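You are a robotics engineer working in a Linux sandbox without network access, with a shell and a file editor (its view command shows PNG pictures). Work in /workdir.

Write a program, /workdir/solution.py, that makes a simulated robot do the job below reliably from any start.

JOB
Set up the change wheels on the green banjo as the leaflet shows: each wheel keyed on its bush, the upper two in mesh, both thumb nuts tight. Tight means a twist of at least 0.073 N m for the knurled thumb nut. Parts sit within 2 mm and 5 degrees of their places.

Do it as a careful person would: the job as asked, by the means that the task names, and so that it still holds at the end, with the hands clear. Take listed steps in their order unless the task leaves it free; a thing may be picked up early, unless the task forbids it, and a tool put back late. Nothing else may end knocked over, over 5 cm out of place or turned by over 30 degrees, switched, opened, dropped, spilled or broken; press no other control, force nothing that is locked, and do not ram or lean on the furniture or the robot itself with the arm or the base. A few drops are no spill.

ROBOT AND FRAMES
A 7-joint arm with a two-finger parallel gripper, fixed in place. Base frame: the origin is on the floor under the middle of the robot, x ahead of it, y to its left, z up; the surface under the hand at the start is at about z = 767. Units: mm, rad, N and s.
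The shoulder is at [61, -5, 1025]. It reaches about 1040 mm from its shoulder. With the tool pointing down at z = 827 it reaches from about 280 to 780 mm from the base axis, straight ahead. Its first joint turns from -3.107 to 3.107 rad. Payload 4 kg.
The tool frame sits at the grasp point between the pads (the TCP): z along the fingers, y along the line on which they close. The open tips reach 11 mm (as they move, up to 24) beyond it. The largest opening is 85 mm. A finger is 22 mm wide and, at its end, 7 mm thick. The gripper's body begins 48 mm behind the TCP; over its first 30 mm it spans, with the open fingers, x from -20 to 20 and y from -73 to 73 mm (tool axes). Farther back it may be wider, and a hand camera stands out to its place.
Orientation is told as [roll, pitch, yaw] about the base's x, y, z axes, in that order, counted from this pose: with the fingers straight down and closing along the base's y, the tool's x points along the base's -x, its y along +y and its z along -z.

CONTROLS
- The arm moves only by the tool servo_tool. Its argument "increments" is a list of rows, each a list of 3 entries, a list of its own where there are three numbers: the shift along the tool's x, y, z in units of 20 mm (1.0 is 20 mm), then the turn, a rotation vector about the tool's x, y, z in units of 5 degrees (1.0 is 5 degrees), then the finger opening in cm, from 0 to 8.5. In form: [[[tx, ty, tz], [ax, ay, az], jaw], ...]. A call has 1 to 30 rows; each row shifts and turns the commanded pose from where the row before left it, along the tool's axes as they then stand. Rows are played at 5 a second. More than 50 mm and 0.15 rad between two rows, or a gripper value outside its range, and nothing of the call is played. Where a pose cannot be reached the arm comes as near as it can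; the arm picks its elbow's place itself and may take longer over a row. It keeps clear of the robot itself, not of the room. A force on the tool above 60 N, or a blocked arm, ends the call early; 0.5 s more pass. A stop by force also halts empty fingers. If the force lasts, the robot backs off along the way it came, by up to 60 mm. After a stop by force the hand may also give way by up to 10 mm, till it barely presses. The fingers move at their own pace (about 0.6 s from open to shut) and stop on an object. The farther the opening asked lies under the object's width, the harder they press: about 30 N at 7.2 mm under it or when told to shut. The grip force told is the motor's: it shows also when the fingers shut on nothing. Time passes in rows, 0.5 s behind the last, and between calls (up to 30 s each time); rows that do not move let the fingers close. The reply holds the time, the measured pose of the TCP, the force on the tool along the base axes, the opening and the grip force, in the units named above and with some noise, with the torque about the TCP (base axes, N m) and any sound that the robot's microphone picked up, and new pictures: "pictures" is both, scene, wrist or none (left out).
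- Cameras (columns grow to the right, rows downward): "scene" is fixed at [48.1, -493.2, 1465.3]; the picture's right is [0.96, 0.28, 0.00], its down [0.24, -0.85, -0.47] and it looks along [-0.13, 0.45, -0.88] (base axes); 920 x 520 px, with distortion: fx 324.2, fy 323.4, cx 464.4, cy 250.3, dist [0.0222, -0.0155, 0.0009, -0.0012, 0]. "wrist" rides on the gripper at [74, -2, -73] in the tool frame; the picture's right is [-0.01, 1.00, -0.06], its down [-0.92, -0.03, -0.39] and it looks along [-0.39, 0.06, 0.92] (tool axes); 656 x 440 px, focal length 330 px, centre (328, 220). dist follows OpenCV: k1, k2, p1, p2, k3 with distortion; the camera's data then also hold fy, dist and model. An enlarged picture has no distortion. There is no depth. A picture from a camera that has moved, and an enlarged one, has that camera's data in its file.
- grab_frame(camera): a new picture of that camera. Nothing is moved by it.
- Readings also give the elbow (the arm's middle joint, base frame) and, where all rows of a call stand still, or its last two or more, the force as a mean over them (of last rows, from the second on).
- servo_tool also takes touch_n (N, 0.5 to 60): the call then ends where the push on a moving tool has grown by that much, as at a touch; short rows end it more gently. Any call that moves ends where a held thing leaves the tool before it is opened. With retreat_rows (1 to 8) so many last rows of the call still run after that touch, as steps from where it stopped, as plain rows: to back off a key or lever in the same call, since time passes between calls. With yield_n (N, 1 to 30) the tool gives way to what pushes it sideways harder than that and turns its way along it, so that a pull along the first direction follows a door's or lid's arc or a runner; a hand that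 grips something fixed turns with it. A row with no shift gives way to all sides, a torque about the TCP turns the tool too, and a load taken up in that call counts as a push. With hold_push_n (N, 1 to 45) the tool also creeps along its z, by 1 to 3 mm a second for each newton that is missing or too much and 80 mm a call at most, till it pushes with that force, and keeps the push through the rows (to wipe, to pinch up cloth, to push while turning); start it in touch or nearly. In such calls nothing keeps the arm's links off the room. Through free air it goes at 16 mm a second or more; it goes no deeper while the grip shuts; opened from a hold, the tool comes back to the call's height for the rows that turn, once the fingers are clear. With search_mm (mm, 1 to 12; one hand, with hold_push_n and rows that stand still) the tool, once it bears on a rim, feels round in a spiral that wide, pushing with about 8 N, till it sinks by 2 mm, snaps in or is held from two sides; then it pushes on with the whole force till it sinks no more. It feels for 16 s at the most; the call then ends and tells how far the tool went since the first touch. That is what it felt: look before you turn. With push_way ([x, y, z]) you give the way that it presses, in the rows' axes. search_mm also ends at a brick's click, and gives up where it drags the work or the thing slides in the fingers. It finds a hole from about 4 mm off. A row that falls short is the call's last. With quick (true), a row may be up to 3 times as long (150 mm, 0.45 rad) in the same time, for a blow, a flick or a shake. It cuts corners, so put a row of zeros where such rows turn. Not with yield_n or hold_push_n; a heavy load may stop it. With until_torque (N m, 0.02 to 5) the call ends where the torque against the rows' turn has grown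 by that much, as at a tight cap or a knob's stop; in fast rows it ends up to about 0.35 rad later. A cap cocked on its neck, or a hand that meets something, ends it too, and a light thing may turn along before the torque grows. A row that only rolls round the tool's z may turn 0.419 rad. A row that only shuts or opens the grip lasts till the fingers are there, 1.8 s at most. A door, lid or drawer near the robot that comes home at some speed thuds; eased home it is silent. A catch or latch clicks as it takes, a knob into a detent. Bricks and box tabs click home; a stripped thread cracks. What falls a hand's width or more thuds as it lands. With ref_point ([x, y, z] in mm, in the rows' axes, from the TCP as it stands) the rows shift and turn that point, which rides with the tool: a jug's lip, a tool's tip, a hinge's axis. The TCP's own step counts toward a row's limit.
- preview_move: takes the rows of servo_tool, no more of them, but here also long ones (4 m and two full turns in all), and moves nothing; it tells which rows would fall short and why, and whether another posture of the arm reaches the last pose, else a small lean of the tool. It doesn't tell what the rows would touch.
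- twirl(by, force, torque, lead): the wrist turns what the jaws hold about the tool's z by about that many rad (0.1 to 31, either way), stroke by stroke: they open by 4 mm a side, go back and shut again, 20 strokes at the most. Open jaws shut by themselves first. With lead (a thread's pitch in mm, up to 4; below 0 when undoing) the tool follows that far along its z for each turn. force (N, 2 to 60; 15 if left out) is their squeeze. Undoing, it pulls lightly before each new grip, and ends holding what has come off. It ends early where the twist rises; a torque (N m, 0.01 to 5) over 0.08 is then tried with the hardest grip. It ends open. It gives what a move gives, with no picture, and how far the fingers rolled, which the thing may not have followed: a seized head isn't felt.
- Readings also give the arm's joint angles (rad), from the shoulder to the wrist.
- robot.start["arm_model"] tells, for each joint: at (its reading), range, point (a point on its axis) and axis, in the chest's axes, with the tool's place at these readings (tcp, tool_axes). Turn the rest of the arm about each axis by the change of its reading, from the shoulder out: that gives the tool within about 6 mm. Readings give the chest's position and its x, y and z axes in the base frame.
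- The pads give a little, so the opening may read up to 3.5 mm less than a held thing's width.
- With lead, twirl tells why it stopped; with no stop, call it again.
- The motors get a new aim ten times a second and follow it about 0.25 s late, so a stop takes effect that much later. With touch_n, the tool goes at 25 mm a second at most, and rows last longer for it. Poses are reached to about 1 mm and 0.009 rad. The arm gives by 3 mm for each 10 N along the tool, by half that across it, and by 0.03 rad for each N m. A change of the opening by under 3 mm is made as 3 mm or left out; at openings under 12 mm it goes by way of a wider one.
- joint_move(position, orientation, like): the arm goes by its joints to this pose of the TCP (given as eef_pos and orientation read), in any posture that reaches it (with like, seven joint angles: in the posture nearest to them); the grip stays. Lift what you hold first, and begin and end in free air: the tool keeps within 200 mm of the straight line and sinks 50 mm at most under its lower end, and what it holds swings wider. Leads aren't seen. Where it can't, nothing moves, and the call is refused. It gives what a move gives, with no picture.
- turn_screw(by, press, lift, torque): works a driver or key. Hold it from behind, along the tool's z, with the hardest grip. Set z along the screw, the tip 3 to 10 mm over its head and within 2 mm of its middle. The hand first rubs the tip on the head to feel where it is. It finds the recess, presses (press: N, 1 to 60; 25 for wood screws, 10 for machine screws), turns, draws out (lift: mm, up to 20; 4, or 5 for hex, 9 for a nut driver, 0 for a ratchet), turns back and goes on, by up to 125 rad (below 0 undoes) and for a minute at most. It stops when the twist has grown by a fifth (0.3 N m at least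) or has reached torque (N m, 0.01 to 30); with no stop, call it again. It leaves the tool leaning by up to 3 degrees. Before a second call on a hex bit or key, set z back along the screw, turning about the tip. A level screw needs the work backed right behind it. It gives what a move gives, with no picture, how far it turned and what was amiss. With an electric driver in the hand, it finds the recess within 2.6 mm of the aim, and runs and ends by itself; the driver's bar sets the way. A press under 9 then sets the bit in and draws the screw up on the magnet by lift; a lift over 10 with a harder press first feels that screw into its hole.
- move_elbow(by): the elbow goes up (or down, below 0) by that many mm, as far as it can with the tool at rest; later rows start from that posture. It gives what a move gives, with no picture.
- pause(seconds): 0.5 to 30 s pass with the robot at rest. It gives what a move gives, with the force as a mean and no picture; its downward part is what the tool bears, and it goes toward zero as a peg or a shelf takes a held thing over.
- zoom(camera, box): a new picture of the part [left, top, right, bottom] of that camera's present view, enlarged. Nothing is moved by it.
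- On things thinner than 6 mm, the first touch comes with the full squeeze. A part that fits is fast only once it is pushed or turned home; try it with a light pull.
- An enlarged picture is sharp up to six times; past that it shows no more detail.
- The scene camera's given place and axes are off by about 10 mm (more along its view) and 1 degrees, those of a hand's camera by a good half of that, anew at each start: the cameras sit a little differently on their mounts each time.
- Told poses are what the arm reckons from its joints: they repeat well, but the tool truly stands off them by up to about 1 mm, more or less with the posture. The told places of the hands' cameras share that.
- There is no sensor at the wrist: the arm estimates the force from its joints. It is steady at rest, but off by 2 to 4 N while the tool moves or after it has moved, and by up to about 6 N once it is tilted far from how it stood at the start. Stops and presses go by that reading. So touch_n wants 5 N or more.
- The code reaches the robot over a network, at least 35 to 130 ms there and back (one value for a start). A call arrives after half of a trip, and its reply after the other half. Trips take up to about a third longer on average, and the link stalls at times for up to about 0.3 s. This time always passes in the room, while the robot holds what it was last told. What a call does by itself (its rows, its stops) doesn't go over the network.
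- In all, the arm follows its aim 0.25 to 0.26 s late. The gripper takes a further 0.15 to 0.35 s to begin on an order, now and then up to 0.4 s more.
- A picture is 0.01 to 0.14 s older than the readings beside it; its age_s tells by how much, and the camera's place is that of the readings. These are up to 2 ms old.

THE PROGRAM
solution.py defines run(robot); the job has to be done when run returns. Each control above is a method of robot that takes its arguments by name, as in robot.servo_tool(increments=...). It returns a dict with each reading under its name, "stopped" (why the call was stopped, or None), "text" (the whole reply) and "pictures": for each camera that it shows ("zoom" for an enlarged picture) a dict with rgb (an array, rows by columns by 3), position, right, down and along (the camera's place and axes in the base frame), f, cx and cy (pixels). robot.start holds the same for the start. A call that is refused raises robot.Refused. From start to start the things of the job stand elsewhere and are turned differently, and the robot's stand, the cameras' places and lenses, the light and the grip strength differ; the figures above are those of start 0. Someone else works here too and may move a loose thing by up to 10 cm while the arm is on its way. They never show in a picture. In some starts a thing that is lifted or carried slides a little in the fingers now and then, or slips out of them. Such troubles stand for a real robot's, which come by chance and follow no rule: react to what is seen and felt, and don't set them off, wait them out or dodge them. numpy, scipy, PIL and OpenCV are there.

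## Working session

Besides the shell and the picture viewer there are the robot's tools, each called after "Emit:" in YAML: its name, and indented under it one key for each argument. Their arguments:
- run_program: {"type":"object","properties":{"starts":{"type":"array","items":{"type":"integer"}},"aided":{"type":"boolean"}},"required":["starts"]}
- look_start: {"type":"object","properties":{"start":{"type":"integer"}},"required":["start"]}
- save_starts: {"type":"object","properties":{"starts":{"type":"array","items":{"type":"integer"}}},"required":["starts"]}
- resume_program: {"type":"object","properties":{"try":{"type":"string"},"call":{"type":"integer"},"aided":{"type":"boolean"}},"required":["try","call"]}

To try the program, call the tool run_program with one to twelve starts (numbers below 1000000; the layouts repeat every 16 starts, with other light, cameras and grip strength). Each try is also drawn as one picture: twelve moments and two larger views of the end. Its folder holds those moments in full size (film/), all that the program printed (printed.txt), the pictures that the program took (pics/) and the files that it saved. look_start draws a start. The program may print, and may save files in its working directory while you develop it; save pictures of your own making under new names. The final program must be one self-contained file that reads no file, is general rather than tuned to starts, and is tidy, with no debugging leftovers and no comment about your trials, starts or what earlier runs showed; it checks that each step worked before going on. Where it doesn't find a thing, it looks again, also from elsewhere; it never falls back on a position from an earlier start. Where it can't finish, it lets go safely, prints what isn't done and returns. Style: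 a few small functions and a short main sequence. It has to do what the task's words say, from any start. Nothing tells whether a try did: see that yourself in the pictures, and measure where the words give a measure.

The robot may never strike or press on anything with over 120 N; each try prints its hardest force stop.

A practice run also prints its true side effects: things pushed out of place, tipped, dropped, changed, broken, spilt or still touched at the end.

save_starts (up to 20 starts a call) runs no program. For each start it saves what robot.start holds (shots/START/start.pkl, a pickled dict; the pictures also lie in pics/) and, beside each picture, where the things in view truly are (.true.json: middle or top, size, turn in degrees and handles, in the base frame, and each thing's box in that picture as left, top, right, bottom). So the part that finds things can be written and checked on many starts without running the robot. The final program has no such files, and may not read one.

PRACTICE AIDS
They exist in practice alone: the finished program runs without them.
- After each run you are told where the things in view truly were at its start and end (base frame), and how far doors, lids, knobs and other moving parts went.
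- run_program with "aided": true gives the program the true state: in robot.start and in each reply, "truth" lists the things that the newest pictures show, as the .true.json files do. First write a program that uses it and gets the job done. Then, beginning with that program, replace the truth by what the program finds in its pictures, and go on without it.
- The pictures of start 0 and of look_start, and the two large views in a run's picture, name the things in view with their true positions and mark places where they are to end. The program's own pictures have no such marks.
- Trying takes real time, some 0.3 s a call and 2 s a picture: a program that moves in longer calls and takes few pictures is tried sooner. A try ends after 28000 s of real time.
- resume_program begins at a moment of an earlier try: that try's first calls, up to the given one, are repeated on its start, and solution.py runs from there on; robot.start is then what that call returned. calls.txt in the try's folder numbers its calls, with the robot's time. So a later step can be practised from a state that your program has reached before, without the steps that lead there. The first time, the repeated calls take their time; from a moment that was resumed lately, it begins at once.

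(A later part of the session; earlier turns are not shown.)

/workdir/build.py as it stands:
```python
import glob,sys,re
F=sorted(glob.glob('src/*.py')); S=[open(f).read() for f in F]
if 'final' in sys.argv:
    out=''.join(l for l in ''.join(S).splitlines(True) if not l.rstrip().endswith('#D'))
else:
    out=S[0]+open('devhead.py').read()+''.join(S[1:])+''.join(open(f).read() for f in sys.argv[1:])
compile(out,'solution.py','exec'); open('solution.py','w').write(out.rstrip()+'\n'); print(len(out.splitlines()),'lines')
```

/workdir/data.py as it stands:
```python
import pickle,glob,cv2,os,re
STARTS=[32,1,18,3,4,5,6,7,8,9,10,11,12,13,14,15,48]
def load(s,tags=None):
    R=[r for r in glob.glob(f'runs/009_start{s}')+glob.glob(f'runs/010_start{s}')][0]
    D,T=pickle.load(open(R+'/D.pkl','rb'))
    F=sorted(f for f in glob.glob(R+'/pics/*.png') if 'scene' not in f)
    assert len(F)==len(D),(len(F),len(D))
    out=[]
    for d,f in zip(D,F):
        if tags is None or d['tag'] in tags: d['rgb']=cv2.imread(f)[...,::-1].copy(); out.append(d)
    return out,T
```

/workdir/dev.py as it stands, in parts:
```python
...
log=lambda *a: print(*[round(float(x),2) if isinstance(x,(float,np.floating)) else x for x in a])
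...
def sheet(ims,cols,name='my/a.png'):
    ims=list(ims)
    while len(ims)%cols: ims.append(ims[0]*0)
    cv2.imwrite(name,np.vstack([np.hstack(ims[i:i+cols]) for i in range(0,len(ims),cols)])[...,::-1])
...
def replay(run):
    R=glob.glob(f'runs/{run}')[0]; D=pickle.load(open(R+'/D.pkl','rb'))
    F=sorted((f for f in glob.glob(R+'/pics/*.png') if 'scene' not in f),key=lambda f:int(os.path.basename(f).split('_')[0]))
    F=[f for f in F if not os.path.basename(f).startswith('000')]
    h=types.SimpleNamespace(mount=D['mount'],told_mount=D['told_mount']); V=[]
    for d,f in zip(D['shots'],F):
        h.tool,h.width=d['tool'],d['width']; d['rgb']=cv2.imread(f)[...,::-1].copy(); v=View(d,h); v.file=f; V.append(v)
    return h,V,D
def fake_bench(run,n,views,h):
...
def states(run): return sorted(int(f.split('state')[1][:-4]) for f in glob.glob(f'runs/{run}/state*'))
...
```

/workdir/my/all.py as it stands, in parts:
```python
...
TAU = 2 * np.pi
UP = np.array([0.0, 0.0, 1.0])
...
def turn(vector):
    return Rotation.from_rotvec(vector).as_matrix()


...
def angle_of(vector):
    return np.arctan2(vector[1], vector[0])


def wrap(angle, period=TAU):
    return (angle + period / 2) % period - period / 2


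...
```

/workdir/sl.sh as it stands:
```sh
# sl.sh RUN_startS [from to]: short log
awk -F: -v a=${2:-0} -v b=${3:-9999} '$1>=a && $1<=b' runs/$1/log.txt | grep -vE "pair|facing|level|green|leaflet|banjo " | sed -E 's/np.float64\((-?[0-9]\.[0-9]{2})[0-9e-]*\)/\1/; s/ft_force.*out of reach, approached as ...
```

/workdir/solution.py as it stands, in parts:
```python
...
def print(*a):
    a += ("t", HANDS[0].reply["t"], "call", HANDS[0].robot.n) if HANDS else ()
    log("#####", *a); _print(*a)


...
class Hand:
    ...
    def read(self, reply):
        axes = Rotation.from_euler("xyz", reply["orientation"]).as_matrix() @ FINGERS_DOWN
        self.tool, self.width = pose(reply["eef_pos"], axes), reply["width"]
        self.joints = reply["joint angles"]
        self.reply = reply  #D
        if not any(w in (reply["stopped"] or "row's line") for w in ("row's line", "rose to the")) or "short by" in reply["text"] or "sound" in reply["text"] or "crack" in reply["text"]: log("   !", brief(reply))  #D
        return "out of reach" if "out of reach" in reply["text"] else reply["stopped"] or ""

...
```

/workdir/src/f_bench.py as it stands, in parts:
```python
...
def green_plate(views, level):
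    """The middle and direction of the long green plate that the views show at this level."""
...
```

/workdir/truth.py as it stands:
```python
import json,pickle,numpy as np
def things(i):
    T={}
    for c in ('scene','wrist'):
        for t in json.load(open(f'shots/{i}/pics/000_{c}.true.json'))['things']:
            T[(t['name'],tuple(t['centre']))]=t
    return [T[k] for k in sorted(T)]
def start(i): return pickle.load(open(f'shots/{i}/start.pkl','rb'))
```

```bash
cd /workdir && ls runs/034_start88 runs/034_start88/film | head -60; cat devhead.py
```

```text
runs/034_start88:
D.pkl
calls.txt
film
film.png
green12.png
green44.png
green6.png
log.txt
pics
printed.txt
solution.py
state121.txt
state154.txt
state187.txt
state225.txt
state259.txt
state294.txt
state345.txt
state378.txt
state416.txt
state450.txt

runs/034_start88/film:
00_0s.png
01_51s.png
02_75s.png
03_111s.png
04_166s.png
05_243s.png
06_306s.png
07_421s.png
08_585s.png
09_897s.png
10_1027s.png
11_1216s.png


import pickle, time as _time
np.set_printoptions(precision=2, suppress=True, linewidth=200)
SHOTS = []


def log(*a):
    with open("log.txt", "a") as f:
        _print(f'{len(SHOTS)-1}:', *[round(float(x), 2) if isinstance(x, (float, np.floating)) else x for x in a], file=f)


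import builtins
_print, HANDS = builtins.print, []


def print(*a):
    a += ("t", HANDS[0].reply["t"], "call", HANDS[0].robot.n) if HANDS else ()
    log("#####", *a); _print(*a)


def brief(reply):
    keep = [l for l in reply["text"].split("\n") if not l.startswith(("chest", "elbow", "orientation", "t:", "truth", "picture", "eef_pos", "width", "finger", "joint"))]
    return " | ".join(keep).split("; the commanded")[0][:500]


def record(picture, hand):
    SHOTS.append(dict({k: v for k, v in picture.items() if k != "rgb"}, tool=hand.tool, width=hand.width))


def dump(hand, **more):
    pickle.dump(dict(shots=SHOTS, mount=hand.mount, told_mount=hand.told_mount, **more), open("D.pkl", "wb"))


class Counted:
    def __init__(self, robot):
        self.robot, self.n = robot, 0

    def __getattr__(self, name):
        thing = getattr(self.robot, name)
        if name in ("start", "Refused"):
            return thing
        self.n += 1
        return thing


def keep(bench, n):
    flat = lambda p: (p.shape.name, float(p.scale), p.frame.tolist())
    open(f"state{n}.txt", "w").write(repr(dict(mount=bench.hand.mount.tolist(), told=bench.hand.told_mount.tolist(), middle=bench.middle.tolist(), table=float(bench.table),
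        banjo=flat(bench.banjo), fitted=[[flat(p) for p in f] for f in bench.stacks], leaflet=bench.leaflet.round(1).tolist())))


def spy(hand):
    if "truth" not in hand.reply:
        return ""
    r = hand.robot.grab_frame(camera="wrist"); record(r["pictures"]["wrist"], hand)
    return [(t["centre"], t["yaw"]) for t in r["truth"] if "banjo" in t["name"] or "thumb" in t["name"] and apart(np.array(t["centre"]), hand.tool[:3, 3]) < 10]


def ring(bench, part):
    hand = bench.hand; hand.jaw = 85; axes = tool_axes(tool_yaw(hand.aim)); log("ring", part.shape.name, part.centre)
    for k in range(6):
        bench.travel(pose(part.centre + 25 * heading(tool_yaw(axes)) + 55 * heading(k * TAU / 6), axes))
        hand.look(); hand.look(part.centre, 130)


run030 (unaided 64,65,68,70-74,76,78): 72,73,76 killed during Relief (memory? 4GB box); 68 lost a dropped bush at [368,-349] (near side)
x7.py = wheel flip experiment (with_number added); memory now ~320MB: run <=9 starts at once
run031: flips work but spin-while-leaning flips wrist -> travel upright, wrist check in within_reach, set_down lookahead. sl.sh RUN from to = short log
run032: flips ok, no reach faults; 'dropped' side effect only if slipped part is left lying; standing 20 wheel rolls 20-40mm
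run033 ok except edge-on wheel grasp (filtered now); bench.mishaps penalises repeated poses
```

```bash
cd /workdir && bash sl.sh 034_start89 50 100 | head -40; echo; bash sl.sh 034_start92 78 150 | head -50; grep -h twirl runs/029_start{2,5,13}/log.txt | sed -E "s/'lead.*\} //; s/ +/ /g; s/the twist at the wrist//" | cut -c1-170
```

```text
51: ===== bush on stud A 166.4 17.4 call 123
53: examine bush [ 506.3 -129.4 726.6] [0.47 0.19 0.14] tilt 0.33 score 0.77
59: grasp bush spin 4.23 lean [-0. 0.01] at [ 0. 0. 25.1] room 22.3 cost 0.16
60: again bush [ 0.03 -0.52 -0.21] key 0.66 score 0.74
60: grasp bush spin 3.99 lean [0. 0.01] at [-0. 0. 25.1] room 22.5 cost 0.06
60: ##### Setback at bush on stud A: the fingers met something on their way down t 212.2 call 143
84: examine bush [ 521.5 -156.1 726.6] [ 0.62 0.57 -0.34] tilt 0.27 score 0.74
90: grasp bush spin 3.14 lean [0. 0.] at [ 0. 0. 25.1] room 4.05 cost 1.26
91: again bush [-0.56 -0.1 -0.25] key -1.03 score 0.78
91: grasp bush spin 3.13 lean [0. 0.] at [-0. 0. 25.1] room 3.96 cost 1.05
92: held [ 0.95 0.41 25.1] [ 0.63 0.46 -0.57] tilt [ 0.7 -0.5] key 0.01 score 0.81 w 15.2
93: again stud [-0.23 -0.21 -1.32] key 0.0 score 0.96
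94: held [ 0.89 0.4 25.2] [-0.06 -0. 0.08] tilt [ 0.61 -0.47] key -0.0 score 0.8 w 15.2
94: over [-0.33 0.12 -0.06] [-0.06 0.01 -0.26]
94: slide [0.07 0.32 0.23] [-2.1, -0.8, 1.1]
95: again bush [-0.78 0.43 -1.51] key 0.23 score 0.64
95: ===== bush on stud B 336.7 38.2 call 224
97: examine bush [ 540.2 -264.6 726.6] [ 0.08 0.35 -0.36] tilt 0.53 score 0.73

78: grasp bush spin 4.11 lean [-0. 0.01] at [-0. -0. 25.0] room 13.6 cost 0.29
79: again bush [-0.02 -0.15 -0. ] key 0.66 score 0.73
79: grasp bush spin 4.12 lean [-0. 0.01] at [-0. 0. 25.0] room 13.9 cost 0.02
80: held [ 0.3 -0.26 25.2 ] [0.02 0.42 0.2 ] tilt [0.34 1.01] key -0.02 score 0.81 w 14.8
81: again stud [-0.1 -0.36 -0.58] key 0.0 score 0.99
82: held [ 0.36 -0.28 25.1] [ 0.06 -0.02 -0.05] tilt [0.35 1.08] key -0.0 score 0.81 w 14.8
82: over [ 0.92 0.06 -0.37] [ 0.22 -0.06 0.11]
82: slide [ 0.52 -0.54 0.79] [-0.6, -0.5, 1.3]
83: again bush [-0.3 -1.21 -1.6 ] key -2.0 score 0.66
83: ===== 30 on stud A 324.9 36.0 call 219
83: ! : row 14 (row 14: joint 7 at its end ; short by 10.0 mm and 0.105 rad)
83: ##### Setback at 30 on stud A: out of reach t 331.4 call 220
107: number 26.7 1.21
107: examine 30 [606.0 -65.2 675.5] [ 0.12 -0.21 -0.11] tilt 0.42 score 0.86
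113: grasp 30 spin 0.63 lean [-0.01 -0.01] at [ 0.01 0.01 19.2] room 12.1 cost 0.34
114: again 30 t [-0.05 0.12 0.26] key -0.02 score 0.91
114: grasp 30 spin 0.63 lean [-0.01 -0.01] at [ 0.01 0.01 19.2] room 12.1 cost 0.34
114: ##### Setback at 30 on stud A: the fingers met something on their way down t 434.2 call 287
138: number 26.7 0.95
138: examine 30 [616.2 -94.9 675.5] [-0.34 0.34 0.15] tilt 0.34 score 0.85
144: grasp 30 spin 0.88 lean [-0. -0.] at [ 0.01 0.01 19.2] room 18.9 cost 0.25
145: again 30 t [0.16 0.27 0.23] key 0.01 score 0.91
145: grasp 30 spin 0.88 lean [-0. -0.] at [ 0.01 0.01 19.2] room 18.8 cost 0.24
146: held [ 0.51 -0.13 20.1] [-0.17 0.15 0.35] tilt [-0.36 0.08] key 0.07 score 0.85 w 45.9
147: again bush [ 0.16 -0.59 -0.82] key 0.74 score 0.64
148: held [ 0.5 -0.16 20.1] [-0.01 -0.03 0.03] tilt [-0.37 0.1 ] key 0.0 score 0.87 w 45.9
148: over [-0.17 0.01 -0.2 ] [ 0.09 -0.03 -0.1 ]
148: slide [ 0.33 -0.09 0.75] [-1.2, -0.9, 7.3]
149: again 30 t [ 0.19 -0.27 1.12] key 60.0 score 0.94
149: ===== 20 on stud B 546.5 62.6 call 369
150: twirl {'by': 20, 'torque': 0.0292, [-0.3 -0.06 -2.3 ] 15.88 [([527.0, -359.0, 725.0], 134.0), ([536.0, -369.0, 753.0], 160.0)]
152: twirl {'by': 20, 'torque': 0.0292, [-0.73 0.89 -1.76] 15.88 [([526.0, -358.0, 725.0], 134.0), ([535.0, -368.0, 750.0], -30.0)]
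154: twirl {'by': 20, 'torque': 0.0292, [ 0.32 0.44 -0.72] 5.34  rose to the torque asked for [([526.0, -358.0, 725.0], 134.0), ([535.0, -368.0, 749.0], 0.0)]
156: twirl {'by': 0.15, 'torque': 0.10949999999999999, [0.31 0.21 0.6 ] 0.16 [([526.0, -358.0, 725.0], 134.0), ([535.0, -368.0, 749.0], -9.0)]
158: twirl {'by': 0.15, 'torque': 0.10949999999999999, [-0.38 0.05 0.24] 0.0  rose to the torque asked for [([527.0, -357.0, 725.0], 128.0), ([535.0, -368.0, 749.0], -18.
174: twirl {'by': 20, 'torque': 0.0292, [-1.75 1.87 -2.37] 16.06 [([527.0, -357.0, 725.0], 128.0), ([509.0, -334.0, 753.0], 134.0)]
176: twirl {'by': 20, 'torque': 0.0292, [-1.45 0.52 -2.3 ] 16.06 [([526.0, -357.0, 725.0], 128.0), ([507.0, -333.0, 750.0], -64.0)]
178: twirl {'by': 20, 'torque': 0.0292, [-0.05 -0.48 -0.98] 5.08  rose to the torque asked for [([525.0, -357.0, 725.0], 128.0), ([507.0, -334.0, 749.0], -9.0)]
180: twirl {'by': 0.15, 'torque': 0.10949999999999999, [ 0.09 0.15 -1.01] 0.16 [([525.0, -357.0, 725.0], 128.0), ([507.0, -334.0, 749.0], -17.0)]
182: twirl {'by': 0.15, 'torque': 0.10949999999999999, [-0.11 0.26 -0.49] 0.0  rose to the torque asked for [([523.0, -359.0, 725.0], 124.0), ([507.0, -334.0, 749.0], -26
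240: twirl {'by': 20, 'torque': 0.0292, [-0.48 -0.12 -3.23] 16.23 [([551.0, -101.0, 801.0], -6.0), ([536.0, -99.0, 832.0], 138.0)]
242: twirl {'by': 20, 'torque': 0.0292, [ 0.15 -0.44 -3.19] 16.23 [([551.0, -101.0, 801.0], -6.0), ([536.0, -100.0, 829.0], -72.0)]
244: twirl {'by': 20, 'torque': 0.0292, [-0.59 0.08 -1.02] 4.8  rose to the torque asked for [([550.0, -101.0, 801.0], -6.0), ([536.0, -100.0, 828.0], 3.0)]
246: twirl {'by': 0.15, 'torque': 0.10949999999999999, [-0.02 0.12 0. ] 0.16 [([550.0, -101.0, 801.0], -6.0), ([536.0, -100.0, 828.0], -6.0)]
248: twirl {'by': 0.15, 'torque': 0.10949999999999999, [0.12 0.14 0.49] 0.02  rose to the torque asked for [([550.0, -102.0, 801.0], -11.0), ([536.0, -99.0, 828.0], -15.0
272: twirl {'by': 20, 'torque': 0.0292, [-0.22 0.2 -1.08] 12.91 [([550.0, -103.0, 801.0], -12.0), ([582.0, -110.0, 833.0], -109.0)]
274: twirl {'by': 20, 'torque': 0.0292, [ 0.33 0.67 -1.57] 12.91 [([550.0, -103.0, 801.0], -12.0), ([583.0, -110.0, 830.0], -126.0)]
276: twirl {'by': 20, 'torque': 0.0292, [-0.77 -0.48 -1.49] 11.36  rose to the torque asked for [([550.0, -104.0, 801.0], -12.0), ([582.0, -111.0, 828.0], -72.0)]
278: twirl {'by': 0.15, 'torque': 0.10949999999999999, [ 0.11 -0.06 -0.16] 0.16 [([550.0, -104.0, 801.0], -12.0), ([582.0, -111.0, 828.0], -81.0)]
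280: twirl {'by': 0.15, 'torque': 0.10949999999999999, [-0.27 -0.08 -0.44] 0.0  rose to the torque asked for [([550.0, -102.0, 801.0], -15.0), ([582.0, -111.0, 828.0], -8
294: twirl {'by': 20, 'torque': 0.0292, [-0.44 0.24 -1.47] 16.06 [([328.0, -446.0, 677.0], -5.0), ([315.0, -445.0, 704.0], -110.0)]
296: twirl {'by': 20, 'torque': 0.0292, [-0.13 0.28 -0.5 ] 16.06 [([328.0, -446.0, 677.0], -5.0), ([315.0, -445.0, 701.0], 48.0)]
298: twirl {'by': 20, 'torque': 0.0292, [ 0.11 0.67 -0.76] 5.08  rose to the torque asked for [([327.0, -446.0, 677.0], -5.0), ([314.0, -445.0, 700.0], 104.0)]
300: twirl {'by': 0.15, 'torque': 0.10949999999999999, [-0.18 0.24 -0.08] 0.16 [([327.0, -446.0, 677.0], -5.0), ([314.0, -445.0, 700.0], 96.0)]
302: twirl {'by': 0.15, 'torque': 0.10949999999999999, [ 0.29 0.17 -0.61] 0.02  rose to the torque asked for [([328.0, -447.0, 677.0], -9.0), ([315.0, -445.0, 700.0], 88.
318: twirl {'by': 20, 'torque': 0.0292, [ 0.01 0.3 -2.15] 16.06 [([328.0, -447.0, 677.0], -9.0), ([357.0, -451.0, 704.0], 163.0)]
320: twirl {'by': 20, 'torque': 0.0292, [-0.04 -0.06 -1.58] 16.06 [([328.0, -447.0, 677.0], -9.0), ([357.0, -452.0, 701.0], -38.0)]
322: twirl {'by': 20, 'torque': 0.0292, [-0.52 0.85 -1.26] 5.08  rose to the torque asked for [([328.0, -447.0, 677.0], -9.0), ([356.0, -452.0, 700.0], 20.0)]
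324: twirl {'by': 0.15, 'torque': 0.10949999999999999, [ 0.15 -0.14 0.06] 0.16 [([328.0, -447.0, 677.0], -9.0), ([356.0, -452.0, 700.0], 11.0)]
326: twirl {'by': 0.15, 'torque': 0.10949999999999999, [ 0.02 -0.11 0.6 ] 0.0  rose to the torque asked for [([328.0, -446.0, 677.0], -10.0), ([356.0, -452.0, 700.0], 2.0
```

View /workdir/runs/034_start92/film.png

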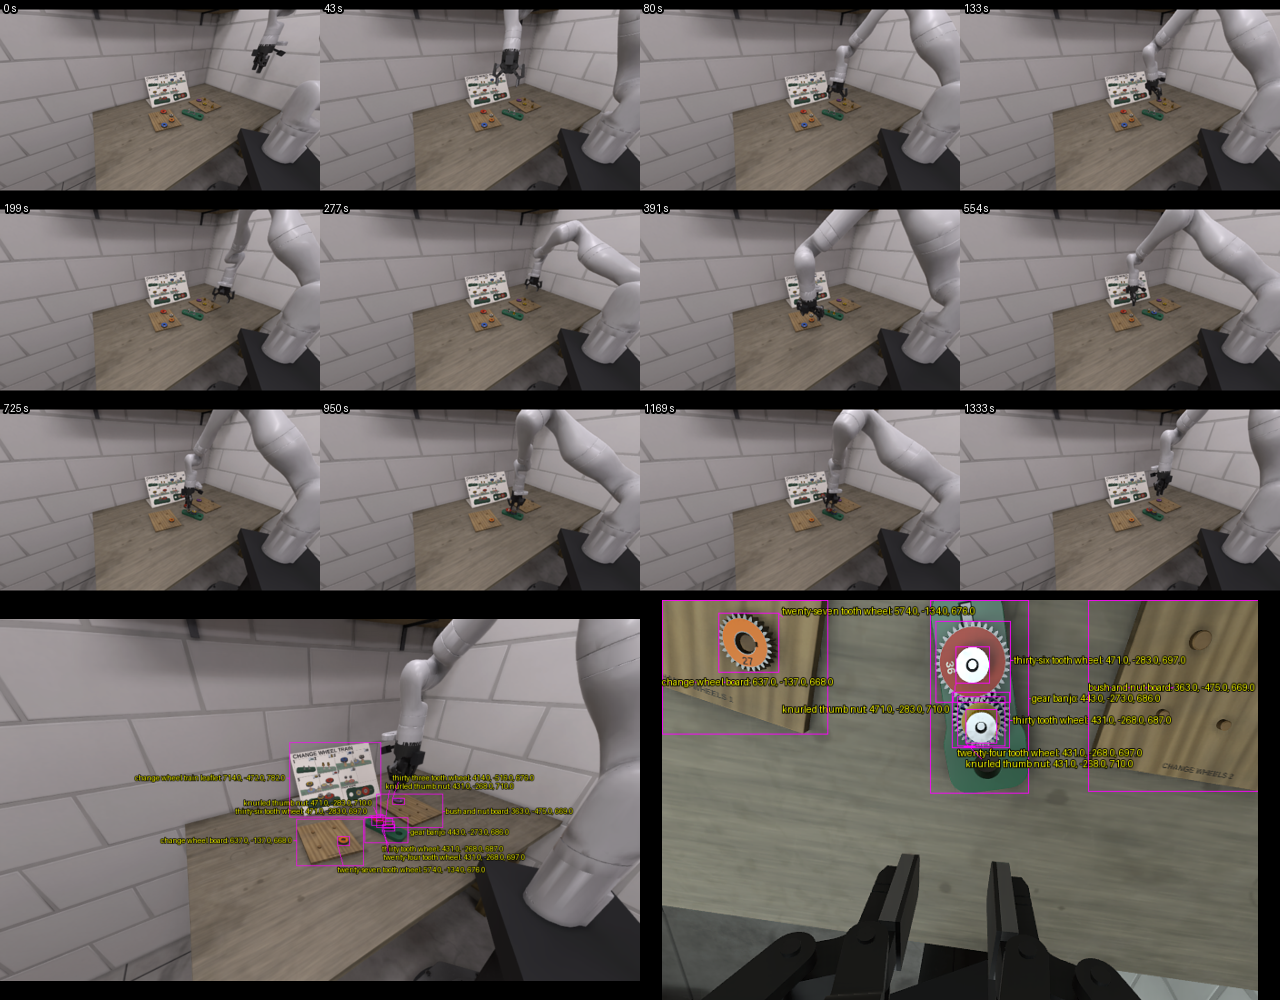

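```bash
cd /workdir && sed -n 214,224p runs/034_start92/calls.txt | cut -c1-250; python build.py final; awk 'length>100{print FILENAME": "FNR": "$0}' solution.py; python - <<'E'
import ast,re
s=open('solution.py').read(); t=ast.parse(s)
names=[]
for n in ast.walk(t):
    if isinstance(n,(ast.FunctionDef,ast.ClassDef)): names.append(n.name)
for n in t.body:
    if isinstance(n,ast.Assign):
        for x in ast.walk(n.targets[0]):
            if isinstance(x,ast.Name): names.append(x.id)
    if isinstance(n,(ast.Import,ast.ImportFrom)):
        names+= [a.asname or a.name for a in n.names]
print([n for n in names if len(re.findall(r'\b'+re.escape(n)+r'\b',s))<2])
# unused locals / args
for f in ast.walk(t):
    if isinstance(f,ast.FunctionDef):
        st={x.id for x in ast.walk(f) if isinstance(x,ast.Name) and isinstance(x.ctx,ast.Store)}|{a.arg for a in f.args.args}
        ld={x.id for x in ast.walk(f) if isinstance(x,ast.Name) and isinstance(x.ctx,ast.Load)}
        if st-ld-{'_'}: print(f.name, st-ld-{'_'})
import builtins
st={x.id for x in ast.walk(t) if isinstance(x,ast.Name) and isinstance(x.ctx,ast.Store)}|{x.arg for x in ast.walk(t) if isinstance(x,ast.arg)}|set(names)|set(dir(builtins))
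print({x.id for x in ast.walk(t) if isinstance(x,ast.Name)}-st)
print(sorted(((f.end_lineno-f.lineno+1,f.name) for f in ast.walk(t) if isinstance(f,ast.FunctionDef)),reverse=True)[:8])
E
```

```text
214 315.0 s servo_tool
215 319.8 s servo_tool
216 321.3 s servo_tool
217 323.7 s servo_tool
218 324.9 s move_elbow
219 325.1 s zoom
220 331.4 s servo_tool
221 332.2 s servo_tool
222 333.8 s servo_tool
223 351.4 s joint_move
224 354.9 s servo_tool
1429 lines
solution.py: 687:         longest = np.max([np.divide(offset(a, b), (pace, 0.14)) for a, b in itertools.pairwise(way)])
solution.py: 916:         return [self.hand.look_from(polar(facing, radius + out, self.table + 170), facing + 1.4, 0.25)
solution.py: 926:         pairs = [[self.hand.look_from(between + turn(yaw * UP) @ [35, side, 70], yaw, 0.3, between, 110)
solution.py: 1031:     """The pose, slid up to that far along the pads and then raised, till the tips clear the ground."""
solution.py: 1074:     return min(((unease(bench, seat.frame @ np.linalg.inv(held.frame), open_for(held), obstacles), seat)
solution.py: 1079:     """The lean that sets the held part down most nearly upright, and the quarter turns then left."""
solution.py: 1200:     tool, part = min((resting(spot, spin) for spot in free_spots(bench) for spin in spins), key=trouble)
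['run']
set()
[(22, 'set_down'), (22, 'fit'), (21, 'refine'), (20, 'outline'), (17, 'play'), (17, 'pick_up'), (17, 'green_plate'), (16, 'match_features')]
```

```bash
cd /workdir && cat dev.py; cat moved.py; python moved.py 029 030 034 2>&1 | tail -30; ls runs/034_start80 | tr '\n' ' '; cat x7.py | head -60
```

```text
import glob,types,numpy as np
from data import *
_F=sorted(glob.glob('src/*.py')); _src=''.join(open(f).read() for f in _F[:1]+['devhead.py']+_F[1:])
open('my/all.py','w').write(_src)
exec(compile(_src,'my/all.py','exec'))
print=_print
log=lambda *a: print(*[round(float(x),2) if isinstance(x,(float,np.floating)) else x for x in a])
np.set_printoptions(precision=2,suppress=True,linewidth=200)
def views_of(s,tags):
    D,T=load(s,['start']+tags); d=D[0]
    h=types.SimpleNamespace(width=85,mount_doubt=6)
    h.told_mount=np.linalg.inv(pose(d['pos'],d['axes']))@told_camera(d); h.mount=h.told_mount.copy()
    if os.path.exists(f'my/mount{s}.npy') and 'spin' not in tags: h.mount=np.load(f'my/mount{s}.npy'); h.mount_doubt=1.5
    V={}
    for d in D[1:]:
        h.tool=told_camera(d)@np.linalg.inv(h.told_mount); v=View(d,h); v.d=d; V.setdefault(d['tag'],[]).append(v)
    return h,V,T
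def sheet(ims,cols,name='my/a.png'):
    ims=list(ims)
    while len(ims)%cols: ims.append(ims[0]*0)
    cv2.imwrite(name,np.vstack([np.hstack(ims[i:i+cols]) for i in range(0,len(ims),cols)])[...,::-1])
def named(T,n): return [t for t in T if n in t['name']]
def draw(part,v,size=None,marks=True,im=None):
    im=v.rgb.copy() if im is None else im
    e=outline(part,v,marks); p,n=project(part,v,e)
    for a in p: cv2.circle(im,(int(a[0]*16),int(a[1]*16)),28,(255,0,255),-1,cv2.LINE_AA,4)
    return im if size is None else cv2.resize(im,size,interpolation=cv2.INTER_AREA)
NAMES={'keyed bush':BUSH,'knurled thumb nut':NUT,'thirty tooth wheel':WHEELS[30],'thirty-six tooth wheel':WHEELS[36],'twenty tooth wheel':WHEELS[20],'twenty-four tooth wheel':WHEELS[24]}
def replay(run):
    R=glob.glob(f'runs/{run}')[0]; D=pickle.load(open(R+'/D.pkl','rb'))
    F=sorted((f for f in glob.glob(R+'/pics/*.png') if 'scene' not in f),key=lambda f:int(os.path.basename(f).split('_')[0]))
    F=[f for f in F if not os.path.basename(f).startswith('000')]
    h=types.SimpleNamespace(mount=D['mount'],told_mount=D['told_mount']); V=[]
    for d,f in zip(D['shots'],F):
        h.tool,h.width=d['tool'],d['width']; d['rgb']=cv2.imread(f)[...,::-1].copy(); v=View(d,h); v.file=f; V.append(v)
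    return h,V,D
def fake_bench(run,n,views,h):
    S=eval(open(f'runs/{run}/state{n}.txt').read())
    shapes={s.name:s for s in (BANJO,BUSH,STUD,NUT,*WHEELS.values())}
    part=lambda t: Part(shapes[t[0]],t[1],np.array(t[2]))
    b=Bench.__new__(Bench); h.aim=views[-1].tool; h.jaw=85
    b.hand,b.middle,b.table,b.banjo,b.leaflet=h,np.array(S['middle']),S['table'],part(S['banjo']),np.array(S['leaflet'])
    b.bumps=np.zeros((0,3)); b.scale,b.stacks=b.banjo.scale,tuple([part(t) for t in f] for f in S['fitted'])
    if len(views)>1: b.relief=Relief(views,b.table)
    return b
def call(v): return int(os.path.basename(v.file).split('_')[0])
def by_call(V,a,b=None): return [v for v in V if a<=call(v)<=(b or a)]
def relief_im(r): return cv2.applyColorMap((r.heights*6).clip(0,255).astype(np.uint8),cv2.COLORMAP_TURBO)[...,::-1].copy()
def states(run): return sorted(int(f.split('state')[1][:-4]) for f in glob.glob(f'runs/{run}/state*'))
def first_sweep(V):
    z=[i for i,v in enumerate(V) if 'zoom' in v.file][0]; return V[z-32:z]
def obst_im(b,p,tool=None,k=4):
    im=np.zeros((440,440,3),np.uint8); O=b.obstacles(p); px=lambda q:(220+k*(q-p.centre)[...,:2]*[1,-1]).astype(int)
    for o in O: cv2.circle(im,tuple(map(int,px(o))),3,cv2.applyColorMap(np.uint8([[min(255,(o[2]-b.table)*8)]]),cv2.COLORMAP_TURBO)[0,0,::-1].tolist(),-1)
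    cv2.circle(im,(220,220),int(k*p.shape.radius*p.scale),(255,255,255),1)
    if tool is not None:
        for sd in (1,-1): cv2.polylines(im,[cv2.convexHull(px(apply(tool,grid(*finger_boxes(open_for(p))[0].T)*[1,sd,1])).astype(np.int32))],True,(255,0,255),1)
    return im
import glob,re,sys,numpy as np
from truth import things
for R in sorted(sum((glob.glob(f'runs/{r}_start*') for r in sys.argv[1:]),[])):
    s=int(R.split('start')[1]); S=np.array([u['centre'] for u in sum((things(k) for k in range(s%16,56,16)),[])])
    try: L=open(R+'/log.txt').read()
    except OSError: continue
    out=[]
    for step in L.split('=====')[2:]:
        for l in step.split('\n'):
            if 'examine' in l and float(l.split()[-1])>0.47:
                v=[np.array([float(x) for x in a.split()]) for a in re.findall(r'\[(.*?)\]',l)]; c=v[0]+v[1]; d=np.linalg.norm(S-c,axis=1).min()
                if d>5: out.append((step[:22].strip(),c.round().tolist(),round(d)))
                break
    print(R,out)
runs/029_start11 []
runs/029_start13 []
runs/029_start15 []
runs/029_start18 []
runs/029_start2 []
runs/029_start3 [('36 tooth wheel on stu', [685.0, 402.0, 702.0], 62)]
runs/029_start48 []
runs/029_start5 [('bush on stud B 235.5', [653.0, -335.0, 797.0], 30)]
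runs/030_start64 []
runs/030_start65 []
runs/030_start68 []
runs/030_start70 []
runs/030_start71 [('bush on stud B 318.1', [292.0, -576.0, 814.0], 32), ('thumb nut on stud B 1', [235.0, -702.0, 802.0], 11)]
runs/030_start72 []
runs/030_start73 []
runs/030_start74 []
runs/030_start76 []
runs/030_start78 []
runs/034_start100 [('thumb nut on stud B 1', [516.0, -244.0, 690.0], 78)]
runs/034_start80 []
runs/034_start84 []
runs/034_start87 []
runs/034_start88 []
runs/034_start89 []
runs/034_start92 []
runs/034_start96 []
D.pkl calls.txt film film.png green12.png green44.png green6.png log.txt pics printed.txt solution.py state123.txt state156.txt state190.txt state224.txt state257.txt state294.txt state437.txt state541.txt state579.txt state985.txt 

def run(robot):
    global with_number
    robot = Counted(robot); bench = Bench(Hand(robot)); HANDS.append(bench.hand); right = with_number
    def wrong(w, v):
        w = right(w, v); return w.moved(rotation=w.frame[:3, 0] * TAU / 2)
    def flip(bench, t):
        fetch(bench, turned_copies(seat_on(bench.stacks[0], WHEELS[t], 2.5), 6)); recover(bench)
    try:
        carry_out(bench, *STEPS[0]); keep(bench, 0)
        for with_number in (wrong, right, wrong):
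            print(carry_out(bench, "flip", flip, 20))
    except Exception:
        import traceback
        log(traceback.format_exc()); _print("CRASH", traceback.format_exc()[-250:])
    finally:
        dump(HANDS[0])
```

```bash
cd /workdir && cat > t20.py <<'E'
from dev import *
import re,sys
for run in ['034_start80','034_start84','034_start100','034_start89','034_start92','030_start71','030_start74','030_start65','030_start70','030_start78','034_start87','034_start88']:
    try: h,V,D=replay(run)
    except Exception as e: print(run,e); continue
    L=open(f'runs/{run}/log.txt').read()
    z=[i for i,v in enumerate(V) if 'zoom' in v.file][0]
    cases=[(z-23,states(run)[0],'first')]+[(int(m[0]),int(m[2]),m[1]) for m in re.findall(r'(\d+): ##### Setback at (.{16}).* call (\d+)',L)]
    for i,c,nm in cases:
        n=max(s for s in states(run) if s<=c); b=fake_bench(run,n,V[:1],h)
        W=V[i+1:i+23]
        if any('zoom' in v.file for v in W): print('skip'); continue
        a,bb=(s[0].foot for s in b.stacks); yaw=angle_of(bb-a)
        try:
            m,d=green_plate(W,a[2]-3)
            print(run,nm,((m-a)@turn(yaw*UP))[:2]/b.scale,round(np.degrees(wrap(d-yaw,TAU/2)),1),'key',round(np.degrees(wrap(b.stacks[0][0].key-yaw)),1), 'middle',(b.middle-m))
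        except Setback as e: print(run,nm,e)
    del V
E
python t20.py; rm -f green*.png
```

```text
034_start80 first [14.09 -2.59] 0.3 key 0.0 middle [ -2.     3.   -23.36]
034_start80 36 tooth wheel o [14.31 -1.42] -0.2 key -0.5 middle [ -2.     2.   -23.36]
034_start80 thumb nut on stu the banjo is not in sight
034_start80 thumb nut on stu the banjo is not in sight
034_start80 thumb nut on stu the banjo is not in sight
034_start84 first [14.39 -0.5 ] 0.3 key 0.0 middle [-4.12  4.84  8.67]
034_start84 30 tooth wheel o [13.72  2.47] 2.3 key 0.1 middle [-5.2   2.24  8.67]
034_start84 20 tooth wheel o [13.87  2.11] 3.0 key 0.8 middle [-5.2   2.24  8.67]
034_start84 thumb nut on stu the banjo is not in sight
034_start100 first [13.93 -2.8 ] -0.7 key 0.0 middle [ -2.     4.   -18.28]
034_start100 20 tooth wheel o [13.28  4.79] 4.8 key -0.7 middle [ -5.32  -1.49 -18.28]
034_start100 thumb nut on stu the banjo is not in sight
034_start100 thumb nut on stu the banjo is not in sight
034_start89 first [13.72 -1.59] 1.2 key 0.0 middle [-1.03  1.54  6.45]
034_start89 bush on stud A:  [13.94 -2.05] -0.6 key 0.0 middle [-1.32  1.95  6.45]
034_start92 first [13.75 -2.55] 0.6 key -0.0 middle [-1.28  2.24 -4.53]
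034_start92 30 tooth wheel o [14.82 -3.72] 1.1 key 0.5 middle [-2.01  3.59 -4.53]
034_start92 30 tooth wheel o [14.8 -2.7] 1.1 key 0.5 middle [-2.21  2.63 -4.53]
030_start71 first [13.57  2.32] 1.3 key 0.0 middle [-1.37  2.82  2.68]
030_start71 bush on stud A:  [13.65  1.56] 0.1 key 0.0 middle [-1.96  2.28  2.68]
030_start71 24 tooth wheel o [13.68  1.39] -0.2 key -0.2 middle [-2.4   2.2   2.68]
030_start74 first [16.85 -0.25] -0.3 key -0.0 middle [ 1.68  6.47 -5.82]
030_start74 20 tooth wheel o [16.79  0.86] 0.6 key -0.4 middle [ 1.27  7.77 -5.82]
030_start65 first [14.23 -2.09] 0.3 key 0.0 middle [-2.    2.    1.73]
030_start65 30 tooth wheel o [14.21 -3.48] -1.3 key -0.1 middle [-2.25  3.14  1.73]
030_start70 first [14.5  -3.29] -0.1 key 0.0 middle [-0.08  7.76 -0.29]
030_start70 36 tooth wheel o [13.52 -3.04] -0.8 key -0.7 middle [ 0.77  7.67 -0.29]
030_start78 first [14.96 -0.07] 0.1 key 0.0 middle [-3.16  1.42 32.52]
030_start78 30 tooth wheel o [15.83 -0.8 ] 0.3 key 0.7 middle [-2.59  2.06 32.52]
030_start78 30 tooth wheel o [15.61 -0.58] 0.3 key 0.7 middle [-2.81  1.88 32.52]
034_start87 first [13.58  2.8 ] 1.7 key 0.0 middle [ -1.04   4.98 -30.59]
034_start88 first [13.88 -6.29] -4.1 key 0.0 middle [-1.  2.  3.]
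```

```bash
cd /workdir && grep -h "pair\|: banjo" runs/03[04]_*/log.txt | awk '{print $2, $4}' | sort -k1,1 -k2,2n | awk '{a[$1]=a[$1]" "$2} END{for(k in a) print k, substr(a[k],1,120)}'; cat > t21.py <<'E'
from dev import *
import re,sys
ims=[]
for run in ['034_start80','034_start84','034_start100']:
    h,V,D=replay(run)
    L=open(f'runs/{run}/log.txt').read()
    cases=[(int(m[0]),int(m[2]),m[1]) for m in re.findall(r'(\d+): ##### Setback at (.{16}).* call (\d+)',L)]
    for i,c,nm in cases[:1]+cases[-1:]:
        n=max(s for s in states(run) if s<=c); b=fake_bench(run,n,V[:1],h)
        W=V[i+1:i+23]; a=b.stacks[0][0].foot
        try: green_plate(W,a[2]-3)
        except Setback: pass
        m=cv2.imread('green0.png'); x,y=((a[:2]+[640,700])/2).astype(int); ims.append(np.pad(m,((100,100),(100,100),(0,0)))[y:y+200,x:x+200])
sheet(ims,6)
E
python t21.py; rm -f green*.png
```

```text
banjo  0.69 0.70 0.74 0.75 0.75 0.76 0.77 0.77 0.77 0.78 0.79 0.79 0.80 0.80 0.80 0.82 0.82 0.82
pair  0.67 0.69 0.73 0.76 0.76 0.76 0.76 0.77 0.78 0.78 0.78 0.78 0.79 0.79 0.79 0.80 0.80 0.80 0.81 0.81 0.81 0.81 0.82 0.82
```

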